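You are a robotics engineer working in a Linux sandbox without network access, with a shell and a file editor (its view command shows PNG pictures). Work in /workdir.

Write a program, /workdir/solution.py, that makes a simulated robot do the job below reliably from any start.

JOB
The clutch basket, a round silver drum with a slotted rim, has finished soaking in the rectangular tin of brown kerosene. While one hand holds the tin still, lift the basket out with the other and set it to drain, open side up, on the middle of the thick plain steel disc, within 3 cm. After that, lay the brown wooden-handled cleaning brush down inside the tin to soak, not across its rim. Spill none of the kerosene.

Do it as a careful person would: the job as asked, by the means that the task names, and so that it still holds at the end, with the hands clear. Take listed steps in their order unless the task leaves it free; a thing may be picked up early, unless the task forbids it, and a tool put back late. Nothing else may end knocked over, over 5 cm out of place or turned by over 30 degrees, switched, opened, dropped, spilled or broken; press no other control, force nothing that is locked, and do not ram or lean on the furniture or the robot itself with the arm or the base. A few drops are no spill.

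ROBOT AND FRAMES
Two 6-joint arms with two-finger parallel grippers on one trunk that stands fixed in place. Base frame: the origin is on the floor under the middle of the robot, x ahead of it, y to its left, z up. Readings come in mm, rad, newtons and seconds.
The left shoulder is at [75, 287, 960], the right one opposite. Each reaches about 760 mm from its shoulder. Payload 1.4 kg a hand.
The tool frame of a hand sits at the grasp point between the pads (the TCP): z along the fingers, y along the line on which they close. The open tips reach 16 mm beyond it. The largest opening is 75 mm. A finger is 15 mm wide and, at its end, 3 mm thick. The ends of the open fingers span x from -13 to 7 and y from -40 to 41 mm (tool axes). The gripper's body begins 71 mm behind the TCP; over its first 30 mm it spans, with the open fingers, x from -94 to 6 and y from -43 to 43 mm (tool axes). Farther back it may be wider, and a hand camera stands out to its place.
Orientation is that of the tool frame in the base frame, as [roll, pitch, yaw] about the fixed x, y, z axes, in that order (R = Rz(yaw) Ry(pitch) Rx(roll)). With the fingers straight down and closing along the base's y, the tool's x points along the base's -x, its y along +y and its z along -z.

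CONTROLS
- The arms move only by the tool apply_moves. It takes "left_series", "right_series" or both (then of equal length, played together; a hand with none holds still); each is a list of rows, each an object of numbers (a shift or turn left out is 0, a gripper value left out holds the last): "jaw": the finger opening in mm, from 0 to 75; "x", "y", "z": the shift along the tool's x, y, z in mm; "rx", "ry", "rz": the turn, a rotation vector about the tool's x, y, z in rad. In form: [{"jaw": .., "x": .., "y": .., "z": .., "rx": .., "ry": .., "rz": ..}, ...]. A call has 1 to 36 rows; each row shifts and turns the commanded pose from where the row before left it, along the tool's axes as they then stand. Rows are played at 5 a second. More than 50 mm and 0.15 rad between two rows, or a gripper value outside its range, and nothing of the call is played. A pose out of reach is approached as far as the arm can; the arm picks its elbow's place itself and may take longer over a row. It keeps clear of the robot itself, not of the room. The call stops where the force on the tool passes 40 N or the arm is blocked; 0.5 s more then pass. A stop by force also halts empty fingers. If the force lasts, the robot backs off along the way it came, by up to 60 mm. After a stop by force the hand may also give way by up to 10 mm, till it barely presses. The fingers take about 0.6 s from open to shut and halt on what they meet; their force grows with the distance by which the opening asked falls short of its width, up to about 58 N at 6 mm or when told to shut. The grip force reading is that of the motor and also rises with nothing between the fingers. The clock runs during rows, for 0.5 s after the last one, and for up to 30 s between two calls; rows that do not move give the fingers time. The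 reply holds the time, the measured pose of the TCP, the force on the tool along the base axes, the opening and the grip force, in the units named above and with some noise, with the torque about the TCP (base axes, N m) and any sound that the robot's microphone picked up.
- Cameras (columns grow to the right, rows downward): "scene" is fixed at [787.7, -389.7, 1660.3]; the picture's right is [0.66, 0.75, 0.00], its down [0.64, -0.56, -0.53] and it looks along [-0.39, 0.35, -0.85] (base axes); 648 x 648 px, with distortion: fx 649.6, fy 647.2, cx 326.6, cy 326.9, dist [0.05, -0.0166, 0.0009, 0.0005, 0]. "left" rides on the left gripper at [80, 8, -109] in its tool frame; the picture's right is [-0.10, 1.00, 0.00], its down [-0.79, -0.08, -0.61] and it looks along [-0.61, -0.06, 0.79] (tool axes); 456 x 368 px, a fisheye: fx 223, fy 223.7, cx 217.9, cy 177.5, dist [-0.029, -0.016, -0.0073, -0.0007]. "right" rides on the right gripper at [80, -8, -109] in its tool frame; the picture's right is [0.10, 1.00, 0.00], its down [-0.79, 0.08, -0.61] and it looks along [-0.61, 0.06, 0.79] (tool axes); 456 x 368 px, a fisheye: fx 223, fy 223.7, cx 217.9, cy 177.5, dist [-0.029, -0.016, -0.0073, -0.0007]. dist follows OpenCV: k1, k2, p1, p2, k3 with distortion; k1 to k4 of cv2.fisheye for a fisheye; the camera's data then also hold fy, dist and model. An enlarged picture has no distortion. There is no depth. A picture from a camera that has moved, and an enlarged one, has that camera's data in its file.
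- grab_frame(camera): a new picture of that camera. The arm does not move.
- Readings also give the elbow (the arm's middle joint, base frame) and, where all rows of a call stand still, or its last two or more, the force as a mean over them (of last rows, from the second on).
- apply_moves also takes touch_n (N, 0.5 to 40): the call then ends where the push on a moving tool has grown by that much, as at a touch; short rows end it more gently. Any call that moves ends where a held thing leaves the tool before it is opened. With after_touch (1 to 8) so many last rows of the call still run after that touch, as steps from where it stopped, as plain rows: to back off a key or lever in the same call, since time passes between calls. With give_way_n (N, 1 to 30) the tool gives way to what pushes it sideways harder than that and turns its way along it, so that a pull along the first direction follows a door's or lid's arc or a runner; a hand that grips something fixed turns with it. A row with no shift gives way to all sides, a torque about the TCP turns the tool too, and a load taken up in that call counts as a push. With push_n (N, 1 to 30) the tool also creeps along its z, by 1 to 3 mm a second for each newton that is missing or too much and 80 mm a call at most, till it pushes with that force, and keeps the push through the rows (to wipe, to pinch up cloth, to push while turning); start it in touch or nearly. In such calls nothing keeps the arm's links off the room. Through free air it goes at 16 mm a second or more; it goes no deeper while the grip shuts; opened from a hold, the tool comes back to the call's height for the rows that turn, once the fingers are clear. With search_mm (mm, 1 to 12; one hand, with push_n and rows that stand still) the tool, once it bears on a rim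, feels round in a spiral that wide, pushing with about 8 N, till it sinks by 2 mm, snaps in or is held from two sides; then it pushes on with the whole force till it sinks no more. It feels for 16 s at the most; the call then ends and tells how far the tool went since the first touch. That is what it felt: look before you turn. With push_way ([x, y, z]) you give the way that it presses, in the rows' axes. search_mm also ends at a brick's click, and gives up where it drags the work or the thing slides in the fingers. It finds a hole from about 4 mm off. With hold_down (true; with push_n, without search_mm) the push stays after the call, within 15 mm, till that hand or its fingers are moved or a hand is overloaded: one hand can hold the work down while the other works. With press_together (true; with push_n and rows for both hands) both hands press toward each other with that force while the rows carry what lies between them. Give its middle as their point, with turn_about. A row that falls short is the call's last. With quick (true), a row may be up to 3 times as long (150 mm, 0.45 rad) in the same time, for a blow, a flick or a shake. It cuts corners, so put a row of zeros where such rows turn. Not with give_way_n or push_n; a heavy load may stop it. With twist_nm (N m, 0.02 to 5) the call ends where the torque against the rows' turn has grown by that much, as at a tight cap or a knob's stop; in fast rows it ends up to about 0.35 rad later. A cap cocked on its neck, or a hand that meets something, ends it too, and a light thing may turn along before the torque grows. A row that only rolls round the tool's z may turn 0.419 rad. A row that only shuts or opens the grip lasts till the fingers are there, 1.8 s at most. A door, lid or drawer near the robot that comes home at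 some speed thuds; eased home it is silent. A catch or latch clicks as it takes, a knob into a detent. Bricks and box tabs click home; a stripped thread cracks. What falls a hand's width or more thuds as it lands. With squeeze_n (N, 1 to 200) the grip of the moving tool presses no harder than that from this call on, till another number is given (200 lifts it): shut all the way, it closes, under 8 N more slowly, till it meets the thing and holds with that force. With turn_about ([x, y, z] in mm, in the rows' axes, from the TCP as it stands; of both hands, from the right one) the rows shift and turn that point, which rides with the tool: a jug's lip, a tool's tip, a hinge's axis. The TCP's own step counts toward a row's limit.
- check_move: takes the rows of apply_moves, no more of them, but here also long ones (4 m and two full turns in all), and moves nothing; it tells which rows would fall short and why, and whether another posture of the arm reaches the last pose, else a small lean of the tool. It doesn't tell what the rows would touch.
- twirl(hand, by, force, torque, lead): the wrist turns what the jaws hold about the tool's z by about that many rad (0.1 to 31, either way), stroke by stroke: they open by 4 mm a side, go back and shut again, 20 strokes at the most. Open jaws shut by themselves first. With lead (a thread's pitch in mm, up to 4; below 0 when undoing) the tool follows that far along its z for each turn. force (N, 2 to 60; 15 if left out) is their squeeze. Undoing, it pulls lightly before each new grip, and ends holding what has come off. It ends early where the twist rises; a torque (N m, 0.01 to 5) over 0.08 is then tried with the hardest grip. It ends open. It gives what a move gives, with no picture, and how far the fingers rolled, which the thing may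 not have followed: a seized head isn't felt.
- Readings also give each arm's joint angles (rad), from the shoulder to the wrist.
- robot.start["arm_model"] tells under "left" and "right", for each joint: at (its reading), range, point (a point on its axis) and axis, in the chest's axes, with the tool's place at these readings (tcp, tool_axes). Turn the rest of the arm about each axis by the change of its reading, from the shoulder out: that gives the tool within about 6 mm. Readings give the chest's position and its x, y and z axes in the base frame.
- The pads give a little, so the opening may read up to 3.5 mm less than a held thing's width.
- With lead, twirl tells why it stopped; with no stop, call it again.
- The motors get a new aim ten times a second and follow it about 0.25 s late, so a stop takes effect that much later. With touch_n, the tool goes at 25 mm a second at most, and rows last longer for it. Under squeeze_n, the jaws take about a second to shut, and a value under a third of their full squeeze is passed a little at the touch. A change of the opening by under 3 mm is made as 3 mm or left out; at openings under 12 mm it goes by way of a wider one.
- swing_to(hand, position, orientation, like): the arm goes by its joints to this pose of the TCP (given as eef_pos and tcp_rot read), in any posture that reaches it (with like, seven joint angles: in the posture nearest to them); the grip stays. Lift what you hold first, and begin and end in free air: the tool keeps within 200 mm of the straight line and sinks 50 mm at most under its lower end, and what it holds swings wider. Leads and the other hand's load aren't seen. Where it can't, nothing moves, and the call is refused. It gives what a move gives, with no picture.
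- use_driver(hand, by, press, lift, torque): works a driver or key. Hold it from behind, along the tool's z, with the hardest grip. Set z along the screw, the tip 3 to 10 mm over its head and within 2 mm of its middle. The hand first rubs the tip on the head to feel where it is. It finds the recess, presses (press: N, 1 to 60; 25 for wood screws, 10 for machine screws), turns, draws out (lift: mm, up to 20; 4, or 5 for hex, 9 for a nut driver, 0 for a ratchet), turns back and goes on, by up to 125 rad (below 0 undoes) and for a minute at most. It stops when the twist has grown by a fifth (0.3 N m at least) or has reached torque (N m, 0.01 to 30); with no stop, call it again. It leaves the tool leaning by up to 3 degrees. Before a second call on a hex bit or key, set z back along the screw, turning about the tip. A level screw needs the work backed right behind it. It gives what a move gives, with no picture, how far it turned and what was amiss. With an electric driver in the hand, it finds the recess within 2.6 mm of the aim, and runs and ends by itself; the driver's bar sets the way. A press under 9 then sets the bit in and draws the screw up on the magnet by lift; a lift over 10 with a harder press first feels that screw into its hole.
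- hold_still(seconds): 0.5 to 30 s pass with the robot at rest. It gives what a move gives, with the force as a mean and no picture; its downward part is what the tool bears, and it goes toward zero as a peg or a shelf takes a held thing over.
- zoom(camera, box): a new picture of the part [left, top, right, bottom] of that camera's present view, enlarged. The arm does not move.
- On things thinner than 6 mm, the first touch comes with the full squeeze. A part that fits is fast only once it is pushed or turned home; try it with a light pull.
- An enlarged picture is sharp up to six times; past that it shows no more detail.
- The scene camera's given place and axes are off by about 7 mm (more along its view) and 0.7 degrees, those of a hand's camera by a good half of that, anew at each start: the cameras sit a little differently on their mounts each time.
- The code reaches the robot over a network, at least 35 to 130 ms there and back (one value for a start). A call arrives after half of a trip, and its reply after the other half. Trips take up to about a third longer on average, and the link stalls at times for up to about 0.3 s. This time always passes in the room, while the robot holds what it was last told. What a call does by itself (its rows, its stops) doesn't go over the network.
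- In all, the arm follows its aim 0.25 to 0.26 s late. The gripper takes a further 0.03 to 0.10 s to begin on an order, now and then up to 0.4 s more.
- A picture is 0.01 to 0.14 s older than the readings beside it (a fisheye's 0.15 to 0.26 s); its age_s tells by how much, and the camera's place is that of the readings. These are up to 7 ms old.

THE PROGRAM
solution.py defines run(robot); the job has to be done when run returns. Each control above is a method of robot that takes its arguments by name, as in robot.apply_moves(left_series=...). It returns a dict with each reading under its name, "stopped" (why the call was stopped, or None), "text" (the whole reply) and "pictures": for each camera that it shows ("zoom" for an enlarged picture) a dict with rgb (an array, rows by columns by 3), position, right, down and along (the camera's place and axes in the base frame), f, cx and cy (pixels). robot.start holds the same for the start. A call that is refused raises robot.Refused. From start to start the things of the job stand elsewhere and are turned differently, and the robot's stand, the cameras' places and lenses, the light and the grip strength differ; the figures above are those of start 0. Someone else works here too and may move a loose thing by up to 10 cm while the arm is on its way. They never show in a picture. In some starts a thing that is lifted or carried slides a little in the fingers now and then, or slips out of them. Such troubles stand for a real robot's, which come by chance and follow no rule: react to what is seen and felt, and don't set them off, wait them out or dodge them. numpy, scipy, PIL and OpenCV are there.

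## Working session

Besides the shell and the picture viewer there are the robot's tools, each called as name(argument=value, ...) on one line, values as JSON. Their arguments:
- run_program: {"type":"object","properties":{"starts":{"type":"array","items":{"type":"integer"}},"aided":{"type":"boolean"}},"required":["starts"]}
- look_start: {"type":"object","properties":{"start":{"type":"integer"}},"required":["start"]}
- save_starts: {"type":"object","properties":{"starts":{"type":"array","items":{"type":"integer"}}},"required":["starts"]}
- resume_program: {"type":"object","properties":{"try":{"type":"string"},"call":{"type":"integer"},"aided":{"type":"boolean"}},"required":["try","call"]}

Start 0 reads:
t: 0.0
left_eef_pos: [257.3, 94.3, 1026.2]
left_tcp_rot: [3.138, 0.007, 3.138]
left_force: [-1.0, 0.7, 0.4]
left_torque: [-0.02, 0.01, 0.01]
left_opening: 75.1
left_grip_force: 0.1
left_joint angles: [0.71, 0.187, 0.0, 1.435, 1.517, 1.578, 0.707]
left_elbow: [112.0, 254.9, 1219.0]
right_eef_pos: [254.3, -101.6, 1026.1]
right_tcp_rot: [-3.136, 0.003, -3.138]
right_force: [-0.3, -0.3, -0.1]
right_torque: [-0.01, -0.01, 0.01]
right_opening: 75.1
right_grip_force: 0.1
right_joint angles: [0.698, 0.161, 0.0, 1.468, 1.513, 1.578, 0.695]
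right_elbow: [107.9, -259.9, 1221.0]
chest position: [-0.1, -0.0, 960.0]
chest axes: [[1.0, -0.0002, 0.0], [0.0002, 1.0, 0.0], [0.0, 0.0, 1.0]]
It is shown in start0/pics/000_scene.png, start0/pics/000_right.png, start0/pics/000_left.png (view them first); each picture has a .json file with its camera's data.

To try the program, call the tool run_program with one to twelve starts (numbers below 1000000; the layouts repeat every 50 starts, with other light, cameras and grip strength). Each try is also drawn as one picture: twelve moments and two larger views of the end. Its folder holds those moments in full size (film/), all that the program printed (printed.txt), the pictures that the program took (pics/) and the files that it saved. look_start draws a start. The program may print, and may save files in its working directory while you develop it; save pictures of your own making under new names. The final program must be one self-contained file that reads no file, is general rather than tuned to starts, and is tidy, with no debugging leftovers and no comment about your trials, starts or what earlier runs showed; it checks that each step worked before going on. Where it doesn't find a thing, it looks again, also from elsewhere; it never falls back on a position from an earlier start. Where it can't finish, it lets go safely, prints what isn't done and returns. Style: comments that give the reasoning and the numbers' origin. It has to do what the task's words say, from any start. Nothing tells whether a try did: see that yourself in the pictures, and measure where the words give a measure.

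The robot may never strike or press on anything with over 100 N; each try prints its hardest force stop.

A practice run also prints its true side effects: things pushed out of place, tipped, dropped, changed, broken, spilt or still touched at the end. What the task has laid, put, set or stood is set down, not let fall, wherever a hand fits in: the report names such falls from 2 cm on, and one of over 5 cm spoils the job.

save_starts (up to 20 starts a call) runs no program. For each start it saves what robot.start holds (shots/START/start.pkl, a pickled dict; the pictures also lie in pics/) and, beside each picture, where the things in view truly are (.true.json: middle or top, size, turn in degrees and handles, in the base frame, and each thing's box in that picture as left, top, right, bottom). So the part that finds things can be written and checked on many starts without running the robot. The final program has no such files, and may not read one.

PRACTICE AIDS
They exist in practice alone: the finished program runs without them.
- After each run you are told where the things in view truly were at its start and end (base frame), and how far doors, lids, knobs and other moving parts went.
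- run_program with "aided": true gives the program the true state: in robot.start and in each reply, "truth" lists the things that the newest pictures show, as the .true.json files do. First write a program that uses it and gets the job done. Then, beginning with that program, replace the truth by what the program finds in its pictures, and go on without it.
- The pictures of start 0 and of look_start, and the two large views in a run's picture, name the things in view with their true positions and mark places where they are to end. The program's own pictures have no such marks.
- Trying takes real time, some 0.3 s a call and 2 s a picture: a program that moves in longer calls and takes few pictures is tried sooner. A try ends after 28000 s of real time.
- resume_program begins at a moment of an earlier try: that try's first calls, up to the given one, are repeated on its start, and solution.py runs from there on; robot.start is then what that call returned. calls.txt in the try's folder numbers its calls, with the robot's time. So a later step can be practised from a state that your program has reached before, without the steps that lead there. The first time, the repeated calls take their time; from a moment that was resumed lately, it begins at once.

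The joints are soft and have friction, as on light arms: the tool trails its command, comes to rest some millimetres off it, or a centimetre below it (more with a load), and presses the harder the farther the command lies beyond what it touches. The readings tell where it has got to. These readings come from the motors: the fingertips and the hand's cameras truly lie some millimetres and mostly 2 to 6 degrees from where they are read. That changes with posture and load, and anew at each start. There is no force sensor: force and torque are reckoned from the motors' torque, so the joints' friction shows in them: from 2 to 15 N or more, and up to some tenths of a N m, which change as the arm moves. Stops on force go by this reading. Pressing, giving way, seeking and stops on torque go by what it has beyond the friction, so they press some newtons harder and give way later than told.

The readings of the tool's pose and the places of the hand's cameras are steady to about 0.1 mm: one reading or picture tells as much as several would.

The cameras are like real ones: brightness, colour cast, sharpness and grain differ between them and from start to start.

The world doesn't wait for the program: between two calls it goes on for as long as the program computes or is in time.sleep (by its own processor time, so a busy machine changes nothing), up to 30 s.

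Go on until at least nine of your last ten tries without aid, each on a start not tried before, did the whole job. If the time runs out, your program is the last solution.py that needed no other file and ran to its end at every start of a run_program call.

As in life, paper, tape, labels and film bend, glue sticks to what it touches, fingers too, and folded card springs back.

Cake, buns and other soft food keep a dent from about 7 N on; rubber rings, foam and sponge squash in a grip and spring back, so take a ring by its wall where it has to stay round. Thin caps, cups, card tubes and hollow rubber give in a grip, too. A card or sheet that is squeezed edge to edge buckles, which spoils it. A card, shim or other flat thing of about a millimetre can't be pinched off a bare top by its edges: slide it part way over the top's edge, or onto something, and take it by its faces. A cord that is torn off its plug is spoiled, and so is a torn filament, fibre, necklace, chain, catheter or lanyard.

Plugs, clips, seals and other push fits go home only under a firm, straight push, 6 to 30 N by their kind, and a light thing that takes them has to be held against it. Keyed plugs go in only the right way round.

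```bash
cd /workdir; ls -laR . | head -50; cat start0/pics/*.json; nproc; free -g; python3 -c "import cv2, numpy, scipy; print(cv2.__version__, numpy.__version__, scipy.__version__)"
```

```text
.:
total 16
drwxr-xr-x  4 agent agent 4096 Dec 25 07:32 .
drwxr-xr-x 22 root  root  4096 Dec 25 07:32 ..
drwxr-xr-x  2 agent agent 4096 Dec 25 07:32 pics
drwxr-xr-x  3 agent agent 4096 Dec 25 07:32 start0

./pics:
total 8
drwxr-xr-x 2 agent agent 4096 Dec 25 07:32 .
drwxr-xr-x 4 agent agent 4096 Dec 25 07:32 ..

./start0:
total 12
drwxr-xr-x 3 agent agent 4096 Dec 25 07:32 .
drwxr-xr-x 4 agent agent 4096 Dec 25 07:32 ..
drwxr-xr-x 2 agent agent 4096 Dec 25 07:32 pics

./start0/pics:
total 1080
drwxr-xr-x 2 agent agent   4096 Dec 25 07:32 .
drwxr-xr-x 3 agent agent   4096 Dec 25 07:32 ..
-rw-r--r-- 1 agent agent    273 Jan  1  1970 000_left.json
-rw-r--r-- 1 agent agent 213079 Jan  1  1970 000_left.png
-rw-r--r-- 1 agent agent    274 Jan  1  1970 000_right.json
-rw-r--r-- 1 agent agent 227863 Jan  1  1970 000_right.png
-rw-r--r-- 1 agent agent    272 Jan  1  1970 000_scene.json
-rw-r--r-- 1 agent agent 635142 Jan  1  1970 000_scene.png
{"position": [176.4, 101.4, 1135.3], "right": [0.1018, 0.9948, 0.0045], "down": [0.7827, -0.0829, 0.6168], "along": [0.614, -0.0594, -0.7871], "f": 223.0, "cx": 217.9, "cy": 177.5, "fy": 223.7, "dist": [-0.029, -0.016, -0.0073, -0.0007], "model": "fisheye", "age_s": 0.244}{"position": [172.4, -108.5, 1134.9], "right": [-0.1008, 0.9949, -0.0048], "down": [0.784, 0.0823, 0.6153], "along": [0.6125, 0.0584, -0.7883], "f": 223.0, "cx": 217.9, "cy": 177.5, "fy": 223.7, "dist": [-0.029, -0.016, -0.0073, -0.0007], "model": "fisheye", "age_s": 0.181}{"position": [787.7, -389.7, 1660.3], "right": [0.6618, 0.7497, 0.0], "down": [0.6374, -0.5627, -0.5263], "along":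 [-0.3946, 0.3483, -0.8503], "f": 649.6, "cx": 326.6, "cy": 326.9, "fy": 647.2, "dist": [0.05, -0.0166, 0.0009, 0.0005, 0], "model": "radial", "age_s": 0.046}2
               total        used        free      shared  buff/cache   available
Mem:               3           0           3           0           0           3
Swap:              0           0           0
4.12.0 2.3.5 1.16.1
```

View /workdir/start0/pics/000_scene.png

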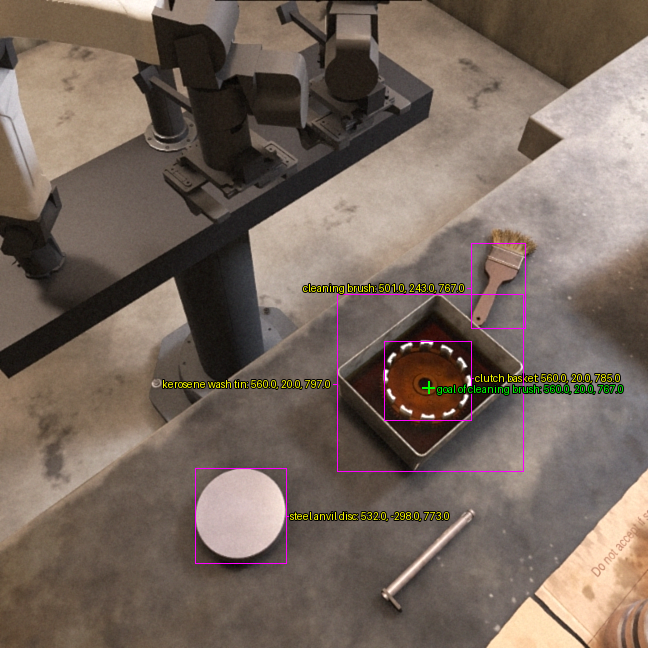

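View /workdir/start0/pics/000_right.png

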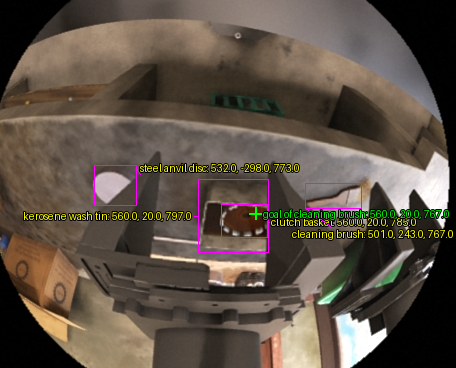

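View /workdir/start0/pics/000_left.png

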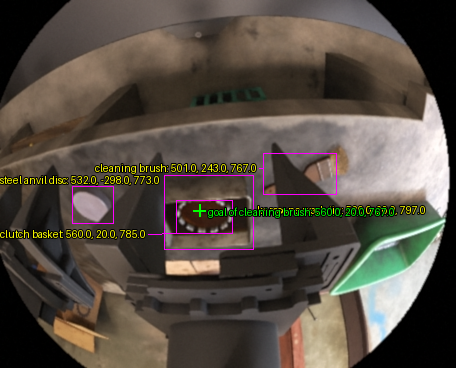

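save_starts(starts=[0,1,2,3,4,5,6,7,8,9,10,11,12,13,14,15,16,17,18,19])

```text
shots/0: start.pkl, pics/000_scene.true.json, pics/000_right.true.json, pics/000_left.true.json
shots/1: start.pkl, pics/000_scene.true.json, pics/000_right.true.json, pics/000_left.true.json
shots/2: start.pkl, pics/000_scene.true.json, pics/000_right.true.json, pics/000_left.true.json
shots/3: start.pkl, pics/000_scene.true.json, pics/000_right.true.json, pics/000_left.true.json
shots/4: start.pkl, pics/000_scene.true.json, pics/000_right.true.json, pics/000_left.true.json
shots/5: start.pkl, pics/000_scene.true.json, pics/000_right.true.json, pics/000_left.true.json
shots/6: start.pkl, pics/000_scene.true.json, pics/000_right.true.json, pics/000_left.true.json
shots/7: start.pkl, pics/000_scene.true.json, pics/000_right.true.json, pics/000_left.true.json
shots/8: start.pkl, pics/000_scene.true.json, pics/000_right.true.json, pics/000_left.true.json
shots/9: start.pkl, pics/000_scene.true.json, pics/000_right.true.json, pics/000_left.true.json
shots/10: start.pkl, pics/000_scene.true.json, pics/000_right.true.json, pics/000_left.true.json
shots/11: start.pkl, pics/000_scene.true.json, pics/000_right.true.json, pics/000_left.true.json
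shots/12: start.pkl, pics/000_scene.true.json, pics/000_right.true.json, pics/000_left.true.json
shots/13: start.pkl, pics/000_scene.true.json, pics/000_right.true.json, pics/000_left.true.json
shots/14: start.pkl, pics/000_scene.true.json, pics/000_right.true.json, pics/000_left.true.json
shots/15: start.pkl, pics/000_scene.true.json, pics/000_right.true.json, pics/000_left.true.json
shots/16: start.pkl, pics/000_scene.true.json, pics/000_right.true.json, pics/000_left.true.json
shots/17: start.pkl, pics/000_scene.true.json, pics/000_right.true.json, pics/000_left.true.json
shots/18: start.pkl, pics/000_scene.true.json, pics/000_right.true.json, pics/000_left.true.json
shots/19: start.pkl, pics/000_scene.true.json, pics/000_right.true.json, pics/000_left.true.json
```

look_start(start=1)

```text
t: 0.0
left_eef_pos: [259.7, 80.2, 1027.0]
left_tcp_rot: [-3.133, -0.002, 3.138]
left_force: [0.4, 0.3, 0.2]
left_torque: [-0.03, -0.01, 0.02]
left_opening: 75.0
left_grip_force: 0.1
left_joint angles: [0.73, 0.229, 0.0, 1.382, 1.525, 1.562, 0.726]
left_elbow: [120.0, 246.7, 1217.4]
right_eef_pos: [256.6, -97.0, 1026.1]
right_tcp_rot: [-3.139, 0.007, -3.14]
right_force: [-0.2, -0.4, -0.5]
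right_torque: [-0.01, -0.03, 0.01]
right_opening: 75.0
right_grip_force: 0.1
right_joint angles: [0.705, 0.175, 0.0, 1.449, 1.513, 1.578, 0.703]
right_elbow: [110.0, -256.9, 1219.9]
chest position: [-0.0, 0.1, 960.1]
chest axes: [[1.0, -0.0002, 0.0], [0.0002, 1.0, 0.0], [0.0, 0.0, 1.0]]
pictures: runs/002_start1/pics/000_scene.png, runs/002_start1/pics/000_right.png, runs/002_start1/pics/000_left.png
```

```bash
cd /workdir; ls -R shots/0; cat shots/0/pics/000_scene.true.json; echo; cat shots/1/pics/000_scene.true.json; python3 -c "
import pickle
d=pickle.load(open('shots/0/start.pkl','rb'))
for k,v in d.items():
    if k=='pictures':
        for c,p in v.items(): print(c,{a:(b.shape if hasattr(b,'shape') and b.ndim>1 else b) for a,b in p.items()})
    else: print(k,repr(v))
"
```

```text
shots/0:
pics
start.pkl

shots/0/pics:
000_left.json
000_left.png
000_left.true.json
000_right.json
000_right.png
000_right.true.json
000_scene.json
000_scene.png
000_scene.true.json
{"time_s": 0.0, "things": [{"name": "clutch basket", "centre": [560.0, 20.0, 785.0], "size": [134.0, 134.0, 43.0], "yaw": -90.0, "tilt": 0, "foot_top_z": [764.0, 807.0], "box": [384, 341, 471, 420]}, {"name": "kerosene wash tin", "centre": [560.0, 20.0, 797.0], "size": [210.0, 170.0, 75.0], "yaw": -90.0, "tilt": 0, "foot_top_z": [760.0, 835.0], "box": [337, 294, 523, 471]}, {"name": "steel anvil disc", "centre": [532.0, -298.0, 773.0], "size": [118.0, 118.0, 26.0], "yaw": -87.0, "tilt": 0, "foot_top_z": [760.0, 786.0], "box": [195, 468, 286, 563]}, {"name": "cleaning brush", "centre": [501.0, 243.0, 767.0], "size": [172.0, 57.0, 17.0], "yaw": 112.0, "tilt": 1, "foot_top_z": [757.0, 777.0], "box": [471, 243, 525, 328]}]}
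{"time_s": 0.0, "things": [{"name": "clutch basket", "centre": [610.0, -30.0, 785.0], "size": [134.0, 134.0, 43.0], "yaw": -90.0, "tilt": 0, "foot_top_z": [764.0, 807.0], "box": [275, 351, 376, 423]}, {"name": "kerosene wash tin", "centre": [610.0, -30.0, 797.0], "size": [210.0, 170.0, 75.0], "yaw": -90.0, "tilt": 0, "foot_top_z": [760.0, 835.0], "box": [219, 307, 436, 482]}, {"name": "steel anvil disc", "centre": [662.0, -244.0, 773.0], "size": [118.0, 118.0, 26.0], "yaw": 113.0, "tilt": 0, "foot_top_z": [760.0, 786.0], "box": [126, 456, 240, 559]}, {"name": "cleaning brush", "centre": [684.0, 243.0, 767.0], "size": [172.0, 57.0, 17.0], "yaw": 105.0, "tilt": 1, "foot_top_z": [757.0, 777.0], "box": [485, 326, 572, 402]}]}stopped None
text 't: 0.0\nleft_eef_pos: [257.3, 94.3, 1026.2]\nleft_tcp_rot: [3.138, 0.007, 3.138]\nleft_force: [-1.0, 0.7, 0.4]\nleft_torque: [-0.02, 0.01, 0.01]\nleft_opening: 75.1\nleft_grip_force: 0.1\nleft_joint angles: [0.71, 0.187, 0.0, 1.435, 1.517, 1.578, 0.707]\nleft_elbow: [112.0, 254.9, 1219.0]\nright_eef_pos: [254.3, -101.6, 1026.1]\nright_tcp_rot: [-3.136, 0.003, -3.138]\nright_force: [-0.3, -0.3, -0.1]\nright_torque: [-0.01, -0.01, 0.01]\nright_opening: 75.1\nright_grip_force: 0.1\nright_joint angles: [0.698, 0.161, 0.0, 1.468, 1.513, 1.578, 0.695]\nright_elbow: [107.9, -259.9, 1221.0]\nchest position: [-0.1, -0.0, 960.0]\nchest axes: [[1.0, -0.0002, 0.0], [0.0002, 1.0, 0.0], [0.0, 0.0, 1.0]]'
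t 0.0
left_eef_pos [257.3, 94.3, 1026.2]
left_tcp_rot [3.138, 0.007, 3.138]
left_force [-1.0, 0.7, 0.4]
left_torque [-0.02, 0.01, 0.01]
left_opening 75.1
left_grip_force 0.1
left_joint angles [0.71, 0.187, 0.0, 1.435, 1.517, 1.578, 0.707]
left_elbow [112.0, 254.9, 1219.0]
right_eef_pos [254.3, -101.6, 1026.1]
right_tcp_rot [-3.136, 0.003, -3.138]
right_force [-0.3, -0.3, -0.1]
right_torque [-0.01, -0.01, 0.01]
right_opening 75.1
right_grip_force 0.1
right_joint angles [0.698, 0.161, 0.0, 1.468, 1.513, 1.578, 0.695]
right_elbow [107.9, -259.9, 1221.0]
chest position [-0.1, -0.0, 960.0]
chest axes [[1.0, -0.0002, 0.0], [0.0002, 1.0, 0.0], [0.0, 0.0, 1.0]]
scene {'position': array([ 787.7, -389.7, 1660.3]), 'right': array([0.6618, 0.7497, 0.    ]), 'down': array([ 0.6374, -0.5627, -0.5263]), 'along': array([-0.3946,  0.3483, -0.8503]), 'f': 649.6, 'cx': 326.6, 'cy': 326.9, 'fy': 647.2, 'dist': array([ 0.05  , -0.0166,  0.0009,  0.0005,  0.    ]), 'model': 'radial', 'age_s': 0.046, 'rgb': (648, 648, 3)}
right {'position': array([ 172.4, -108.5, 1134.9]), 'right': array([-0.1008,  0.9949, -0.0048]), 'down': array([0.784 , 0.0823, 0.6153]), 'along': array([ 0.6125,  0.0584, -0.7883]), 'f': 223.0, 'cx': 217.9, 'cy': 177.5, 'fy': 223.7, 'dist': array([-0.029 , -0.016 , -0.0073, -0.0007]), 'model': 'fisheye', 'age_s': 0.181, 'rgb': (368, 456, 3)}
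left {'position': array([ 176.4,  101.4, 1135.3]), 'right': array([0.1018, 0.9948, 0.0045]), 'down': array([ 0.7827, -0.0829,  0.6168]), 'along': array([ 0.614 , -0.0594, -0.7871]), 'f': 223.0, 'cx': 217.9, 'cy': 177.5, 'fy': 223.7, 'dist': array([-0.029 , -0.016 , -0.0073, -0.0007]), 'model': 'fisheye', 'age_s': 0.244, 'rgb': (368, 456, 3)}
arm_model {'left': {'at': [0.71, 0.1864, 0.0, 1.43536, 1.51721, 1.57743, 0.70616], 'range': [[-2.58309, 3.01942], [-1.53589, 2.05949], [0.0, 0.0], [0.03491, 3.05433], [-1.53589, 1.53589], [0.03491, 3.10669], [-2.05949, 2.05949]], 'point': [[60.0, 300.0, -40.9], [75.2, 286.9, 0.0], [75.2, 286.9, 0.0], [112.2, 255.1, 259.4], [300.1, 93.6, 306.9], [330.2, 67.7, 233.0], [300.5, 93.6, 197.6]], 'axis': [[0.0, 0.0, -1.0], [0.6518, 0.7584, 0.0], [0.0, 0.0, 0.0], [0.6518, 0.7584, 0.0], [0.6518, 0.7584, 0.0], [0.7584, -0.6518, 0.0026], [-0.0063, -0.0033, 1.0]], 'slides': [False, False, False, False, False, False, False], 'tcp': [257.3, 94.2, 66.3], 'tool_axes': [[-1.0, 0.0038, -0.0063], [0.0038, 1.0, 0.0034], [0.0063, 0.0033, -1.0]]}, 'right': {'at': [0.69883, 0.1604, 0.0, 1.468, 1.51337, 1.57743, 0.69464], 'range': [[-2.58309, 3.01942], [-1.53589, 2.05949], [0.0, 0.0], [0.03491, 3.05433], [-1.53589, 1.53589], [0.03491, 3.10669], [-2.05949, 2.05949]], 'point': [[60.0, -300.0, -40.9], [75.3, -287.1, 0.0], [75.3, -287.1, 0.0], [107.6, -260.0, 260.6], [297.5, -100.4, 306.4], [327.8, -75.0, 232.4], [297.7, -100.6, 197.1]], 'axis': [[0.0, 0.0, 1.0], [-0.6433, 0.7656, 0.0], [0.0, 0.0, 0.0], [-0.6433, 0.7656, 0.0], [-0.6433, 0.7656, 0.0], [-0.7656, -0.6433, 0.0002], [0.0041, -0.0052, -1.0]], 'slides': [False, False, False, False, False, False, False], 'tcp': [254.2, -101.5, 65.9], 'tool_axes': [[-1.0, -0.0041, -0.0041], [-0.0041, 1.0, -0.0052], [0.0041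, -0.0052, -1.0]]}}
```

save_starts(starts=[20,21,22,23,24,25,26,27,28,29,30,31,32,33,34,35,36,37,38,39])

```text
shots/20: start.pkl, pics/000_scene.true.json, pics/000_right.true.json, pics/000_left.true.json
shots/21: start.pkl, pics/000_scene.true.json, pics/000_right.true.json, pics/000_left.true.json
shots/22: start.pkl, pics/000_scene.true.json, pics/000_right.true.json, pics/000_left.true.json
shots/23: start.pkl, pics/000_scene.true.json, pics/000_right.true.json, pics/000_left.true.json
shots/24: start.pkl, pics/000_scene.true.json, pics/000_right.true.json, pics/000_left.true.json
shots/25: start.pkl, pics/000_scene.true.json, pics/000_right.true.json, pics/000_left.true.json
shots/26: start.pkl, pics/000_scene.true.json, pics/000_right.true.json, pics/000_left.true.json
shots/27: start.pkl, pics/000_scene.true.json, pics/000_right.true.json, pics/000_left.true.json
shots/28: start.pkl, pics/000_scene.true.json, pics/000_right.true.json, pics/000_left.true.json
shots/29: start.pkl, pics/000_scene.true.json, pics/000_right.true.json, pics/000_left.true.json
shots/30: start.pkl, pics/000_scene.true.json, pics/000_right.true.json, pics/000_left.true.json
shots/31: start.pkl, pics/000_scene.true.json, pics/000_right.true.json, pics/000_left.true.json
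shots/32: start.pkl, pics/000_scene.true.json, pics/000_right.true.json, pics/000_left.true.json
shots/33: start.pkl, pics/000_scene.true.json, pics/000_right.true.json, pics/000_left.true.json
shots/34: start.pkl, pics/000_scene.true.json, pics/000_right.true.json, pics/000_left.true.json
shots/35: start.pkl, pics/000_scene.true.json, pics/000_right.true.json, pics/000_left.true.json
shots/36: start.pkl, pics/000_scene.true.json, pics/000_right.true.json, pics/000_left.true.json
shots/37: start.pkl, pics/000_scene.true.json, pics/000_right.true.json, pics/000_left.true.json
shots/38: start.pkl, pics/000_scene.true.json, pics/000_right.true.json, pics/000_left.true.json
shots/39: start.pkl, pics/000_scene.true.json, pics/000_right.true.json, pics/000_left.true.json
```

```bash
cd /workdir; mkdir -p dev; cat > dev/tab.py <<'E'
import json,pickle,numpy as np
from PIL import Image
for s in range(40):
    t=json.load(open(f'shots/{s}/pics/000_scene.true.json'))['things']
    d=pickle.load(open(f'shots/{s}/start.pkl','rb'))
    p=d['pictures']['scene']
    print(s,p['position'],round(p['f']),p['rgb'].shape, d['chest position'],' | '.join(f"{x['name'].split()[-1]} {[int(v) for v in x['centre']]} {x['yaw']:.0f}" for x in t))
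    if s: 
        for x in t:
            if tuple(x['size']) not in S: print('   size',x['name'],x['size'])
    S=globals().get('S',set())|{tuple(x['size']) for x in t}
for k in range(0,40,9):
    im=Image.new('RGB',(648*3,648*3))
    for i in range(9):
        if k+i<40: im.paste(Image.open(f'shots/{k+i}/pics/000_scene.png'),(648*(i%3),648*(i//3)))
    im.save(f'dev/m{k}.png')
E
python3 dev/tab.py
```

```text
0 [ 787.7 -389.7 1660.3] 650 (648, 648, 3) [-0.1, -0.0, 960.0] basket [560, 20, 785] -90 | tin [560, 20, 797] -90 | disc [532, -298, 773] -87 | brush [501, 243, 767] 112
1 [1165.1 -390.9 1395.6] 712 (648, 648, 3) [-0.0, 0.1, 960.1] basket [610, -30, 785] -90 | tin [610, -30, 797] -90 | disc [662, -244, 773] 113 | brush [684, 243, 767] 105
2 [1039.4  360.7 1549.7] 633 (648, 648, 3) [0.1, 0.1, 960.0] basket [610, 20, 785] -90 | tin [610, 20, 797] -90 | disc [612, -326, 773] 150 | brush [512, 241, 767] -125
3 [ 478.8  722.7 1597.5] 667 (648, 648, 3) [-0.2, -0.0, 960.0] basket [610, 70, 785] -90 | tin [610, 70, 797] -90 | disc [605, -290, 773] 153 | brush [489, 348, 767] -129
4 [ 960.2  -83.7 1530.2] 679 (648, 648, 3) [-0.0, 0.1, 960.1] basket [510, 70, 785] -90 | tin [510, 70, 797] -90 | disc [364, -166, 773] -16 | brush [504, 306, 767] -6 | shaft [689, -92, 766] -90
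   size gear shift shaft [165.0, 34.0, 14.0]
5 [ 749.3 -331.4 1579.6] 634 (648, 648, 3) [-0.1, -0.1, 960.0] basket [560, 20, 785] -90 | tin [560, 20, 797] -90 | disc [426, -174, 773] 10 | brush [499, 276, 767] 40
6 [ 930.7 -239.7 1633.8] 665 (648, 648, 3) [-0.0, -0.1, 960.0] basket [510, -30, 785] -90 | tin [510, -30, 797] -90 | disc [416, -346, 773] 80 | brush [420, 304, 767] -49
7 [ 980.7  237.2 1665.6] 608 (648, 648, 3) [-0.1, -0.0, 960.0] basket [510, 20, 785] -90 | tin [510, 20, 797] -90 | disc [484, -268, 773] 126 | brush [453, 388, 767] -71
8 [ 589.8 -705.4 1440.8] 647 (648, 648, 3) [0.0, -0.0, 959.9] basket [560, 70, 785] -90 | tin [560, 70, 797] -90 | disc [479, -279, 773] -148 | brush [568, 351, 767] -19
9 [1170.7 -178.3 1500.7] 574 (648, 648, 3) [0.1, -0.0, 960.2] basket [560, -30, 785] -90 | tin [560, -30, 797] -90 | disc [569, -414, 773] -135 | brush [590, 191, 767] 1
10 [1217.3 -276.3 1466.8] 738 (648, 648, 3) [-0.1, 0.1, 960.0] basket [610, 70, 785] -90 | tin [610, 70, 797] -90 | disc [685, -264, 773] -174 | brush [521, 359, 767] -136
11 [1047.6   23.  1561.9] 688 (648, 648, 3) [0.1, 0.1, 960.0] basket [510, 70, 785] -90 | tin [510, 70, 797] -90 | disc [560, -204, 773] -160 | brush [499, 315, 767] -178
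12 [1039.1   24.3 1673.6] 635 (648, 648, 3) [0.0, -0.1, 960.1] basket [610, -30, 785] -90 | tin [610, -30, 797] -90 | disc [671, -352, 773] -141 | brush [646, 196, 767] 176
13 [ 315.  -595.7 1582. ] 690 (648, 648, 3) [0.1, 0.0, 960.0] basket [560, 70, 785] -90 | tin [560, 70, 797] -90 | disc [615, -253, 773] 103 | brush [543, 459, 767] -102 | shaft [739, -92, 766] -90
14 [1163.6 -216.8 1429.1] 633 (648, 648, 3) [-0.1, 0.0, 960.0] basket [560, 20, 785] -90 | tin [560, 20, 797] -90 | disc [522, -307, 773] 167 | brush [601, 248, 767] 129
15 [ 639.6 -601.3 1632.6] 620 (648, 648, 3) [-0.1, 0.0, 960.0] basket [610, -30, 785] -90 | tin [610, -30, 797] -90 | disc [569, -323, 773] 49 | brush [524, 265, 767] -22
16 [ 876.9 -561.4 1396.4] 693 (648, 648, 3) [0.1, 0.1, 960.0] basket [560, 70, 785] -90 | tin [560, 70, 797] -90 | disc [575, -217, 773] -93 | brush [593, 302, 767] 176
17 [ 936.2 -255.4 1683.7] 702 (648, 648, 3) [-0.0, -0.1, 960.2] basket [560, 20, 785] -90 | tin [560, 20, 797] -90 | disc [622, -260, 773] -130 | brush [460, 300, 767] 2
18 [ 907.7  401.5 1721.3] 608 (648, 648, 3) [-0.1, 0.1, 960.0] basket [560, -30, 785] -90 | tin [560, -30, 797] -90 | disc [609, -303, 773] -31 | brush [497, 360, 767] -106
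19 [ 990.2  310.8 1604. ] 679 (648, 648, 3) [0.2, -0.1, 960.0] basket [610, 20, 785] -90 | tin [610, 20, 797] -90 | disc [624, -266, 773] 157 | brush [514, 238, 767] -42
20 [1128.5 -364.5 1375. ] 770 (648, 648, 3) [-0.1, 0.1, 960.1] basket [560, -30, 785] -90 | tin [560, -30, 797] -90 | disc [549, -319, 773] 131 | brush [476, 185, 767] 170
21 [ 966.8  138.7 1526.7] 700 (648, 648, 3) [-0.1, 0.1, 960.1] basket [510, 20, 785] -90 | tin [510, 20, 797] -90 | disc [379, -242, 773] 27 | brush [378, 260, 767] -98
22 [1092.8 -115.  1435.3] 812 (648, 648, 3) [-0.0, 0.0, 959.9] basket [510, -30, 785] -90 | tin [510, -30, 797] -90 | disc [566, -250, 773] -106 | brush [400, 147, 767] 10
23 [1115.5  184.4 1455.3] 704 (648, 648, 3) [-0.1, 0.0, 960.0] basket [510, 20, 785] -90 | tin [510, 20, 797] -90 | disc [554, -176, 773] -159 | brush [537, 292, 767] -30
24 [ 899.9  591.4 1605.1] 680 (648, 648, 3) [0.2, 0.2, 960.0] basket [510, 70, 785] -90 | tin [510, 70, 797] -90 | disc [567, -153, 773] -134 | brush [431, 424, 767] -106
25 [1022.4  320.3 1550.1] 599 (648, 648, 3) [0.1, 0.0, 959.9] basket [560, -30, 785] -90 | tin [560, -30, 797] -90 | disc [646, -385, 773] -49 | brush [578, 189, 767] 10
26 [ 770.1 -365.  1579.8] 761 (648, 648, 3) [-0.1, 0.1, 960.0] basket [560, 20, 785] -90 | tin [560, 20, 797] -90 | disc [431, -190, 773] -56 | brush [450, 267, 767] -110
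27 [ 996.6 -441.2 1902.2] 866 (648, 648, 3) [-0.1, -0.0, 959.9] basket [510, 20, 785] -90 | tin [510, 20, 797] -90 | disc [427, -285, 773] -125 | brush [420, 229, 767] 142
28 [1144.1 -365.6 1433.4] 638 (648, 648, 3) [-0.0, -0.2, 960.1] basket [560, -30, 785] -90 | tin [560, -30, 797] -90 | disc [484, -379, 773] -115 | brush [603, 235, 767] -119
29 [ 822.3 -539.9 1422.5] 725 (648, 648, 3) [-0.2, -0.1, 959.8] basket [560, 20, 785] -90 | tin [560, 20, 797] -90 | disc [453, -236, 773] -24 | brush [397, 188, 767] 92
30 [ 911.9  440.7 1557.2] 684 (648, 648, 3) [-0.1, -0.0, 960.0] basket [610, 20, 785] -90 | tin [610, 20, 797] -90 | disc [623, -324, 773] 175 | brush [580, 227, 767] -151
31 [1100.2 -240.9 1525. ] 672 (648, 648, 3) [0.1, 0.1, 960.1] basket [510, -30, 785] -90 | tin [510, -30, 797] -90 | disc [531, -349, 773] 134 | brush [563, 196, 767] 141
32 [ 993.1  239.5 1518.1] 740 (648, 648, 3) [-0.3, -0.1, 960.0] basket [560, 20, 785] -90 | tin [560, 20, 797] -90 | disc [456, -196, 773] -85 | brush [459, 274, 767] 114
33 [ 970.3  -10.1 1602.1] 661 (648, 648, 3) [0.1, -0.1, 960.0] basket [560, 20, 785] -90 | tin [560, 20, 797] -90 | disc [462, -276, 773] 160 | brush [544, 239, 767] 35
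34 [1085.9 -110.4 1584.3] 694 (648, 648, 3) [-0.2, 0.0, 960.0] basket [560, 20, 785] -90 | tin [560, 20, 797] -90 | disc [586, -257, 773] 33 | brush [514, 310, 767] 156
35 [1030.3 -139.1 1617.4] 698 (648, 648, 3) [-0.1, 0.1, 959.9] basket [610, 20, 785] -90 | tin [610, 20, 797] -90 | disc [583, -278, 773] 83 | brush [520, 291, 767] -16
36 [1089.1  132.1 1494.8] 626 (648, 648, 3) [-0.1, -0.0, 960.1] basket [560, 20, 785] -90 | tin [560, 20, 797] -90 | disc [504, -277, 773] 80 | brush [513, 302, 767] -179
37 [1151.8  149.5 1465.8] 623 (648, 648, 3) [-0.1, 0.0, 960.0] basket [560, 20, 785] -90 | tin [560, 20, 797] -90 | disc [514, -204, 773] -48 | brush [452, 361, 767] -119
38 [1128.7  310.9 1545.6] 600 (648, 648, 3) [0.1, 0.0, 960.1] basket [560, 70, 785] -90 | tin [560, 70, 797] -90 | disc [584, -270, 773] 55 | brush [498, 357, 767] 43 | shaft [739, -92, 766] -90
39 [1122.1 -298.6 1473.6] 648 (648, 648, 3) [-0.0, -0.1, 959.8] basket [560, 20, 785] -90 | tin [560, 20, 797] -90 | disc [570, -286, 773] -99 | brush [593, 325, 767] -161
```

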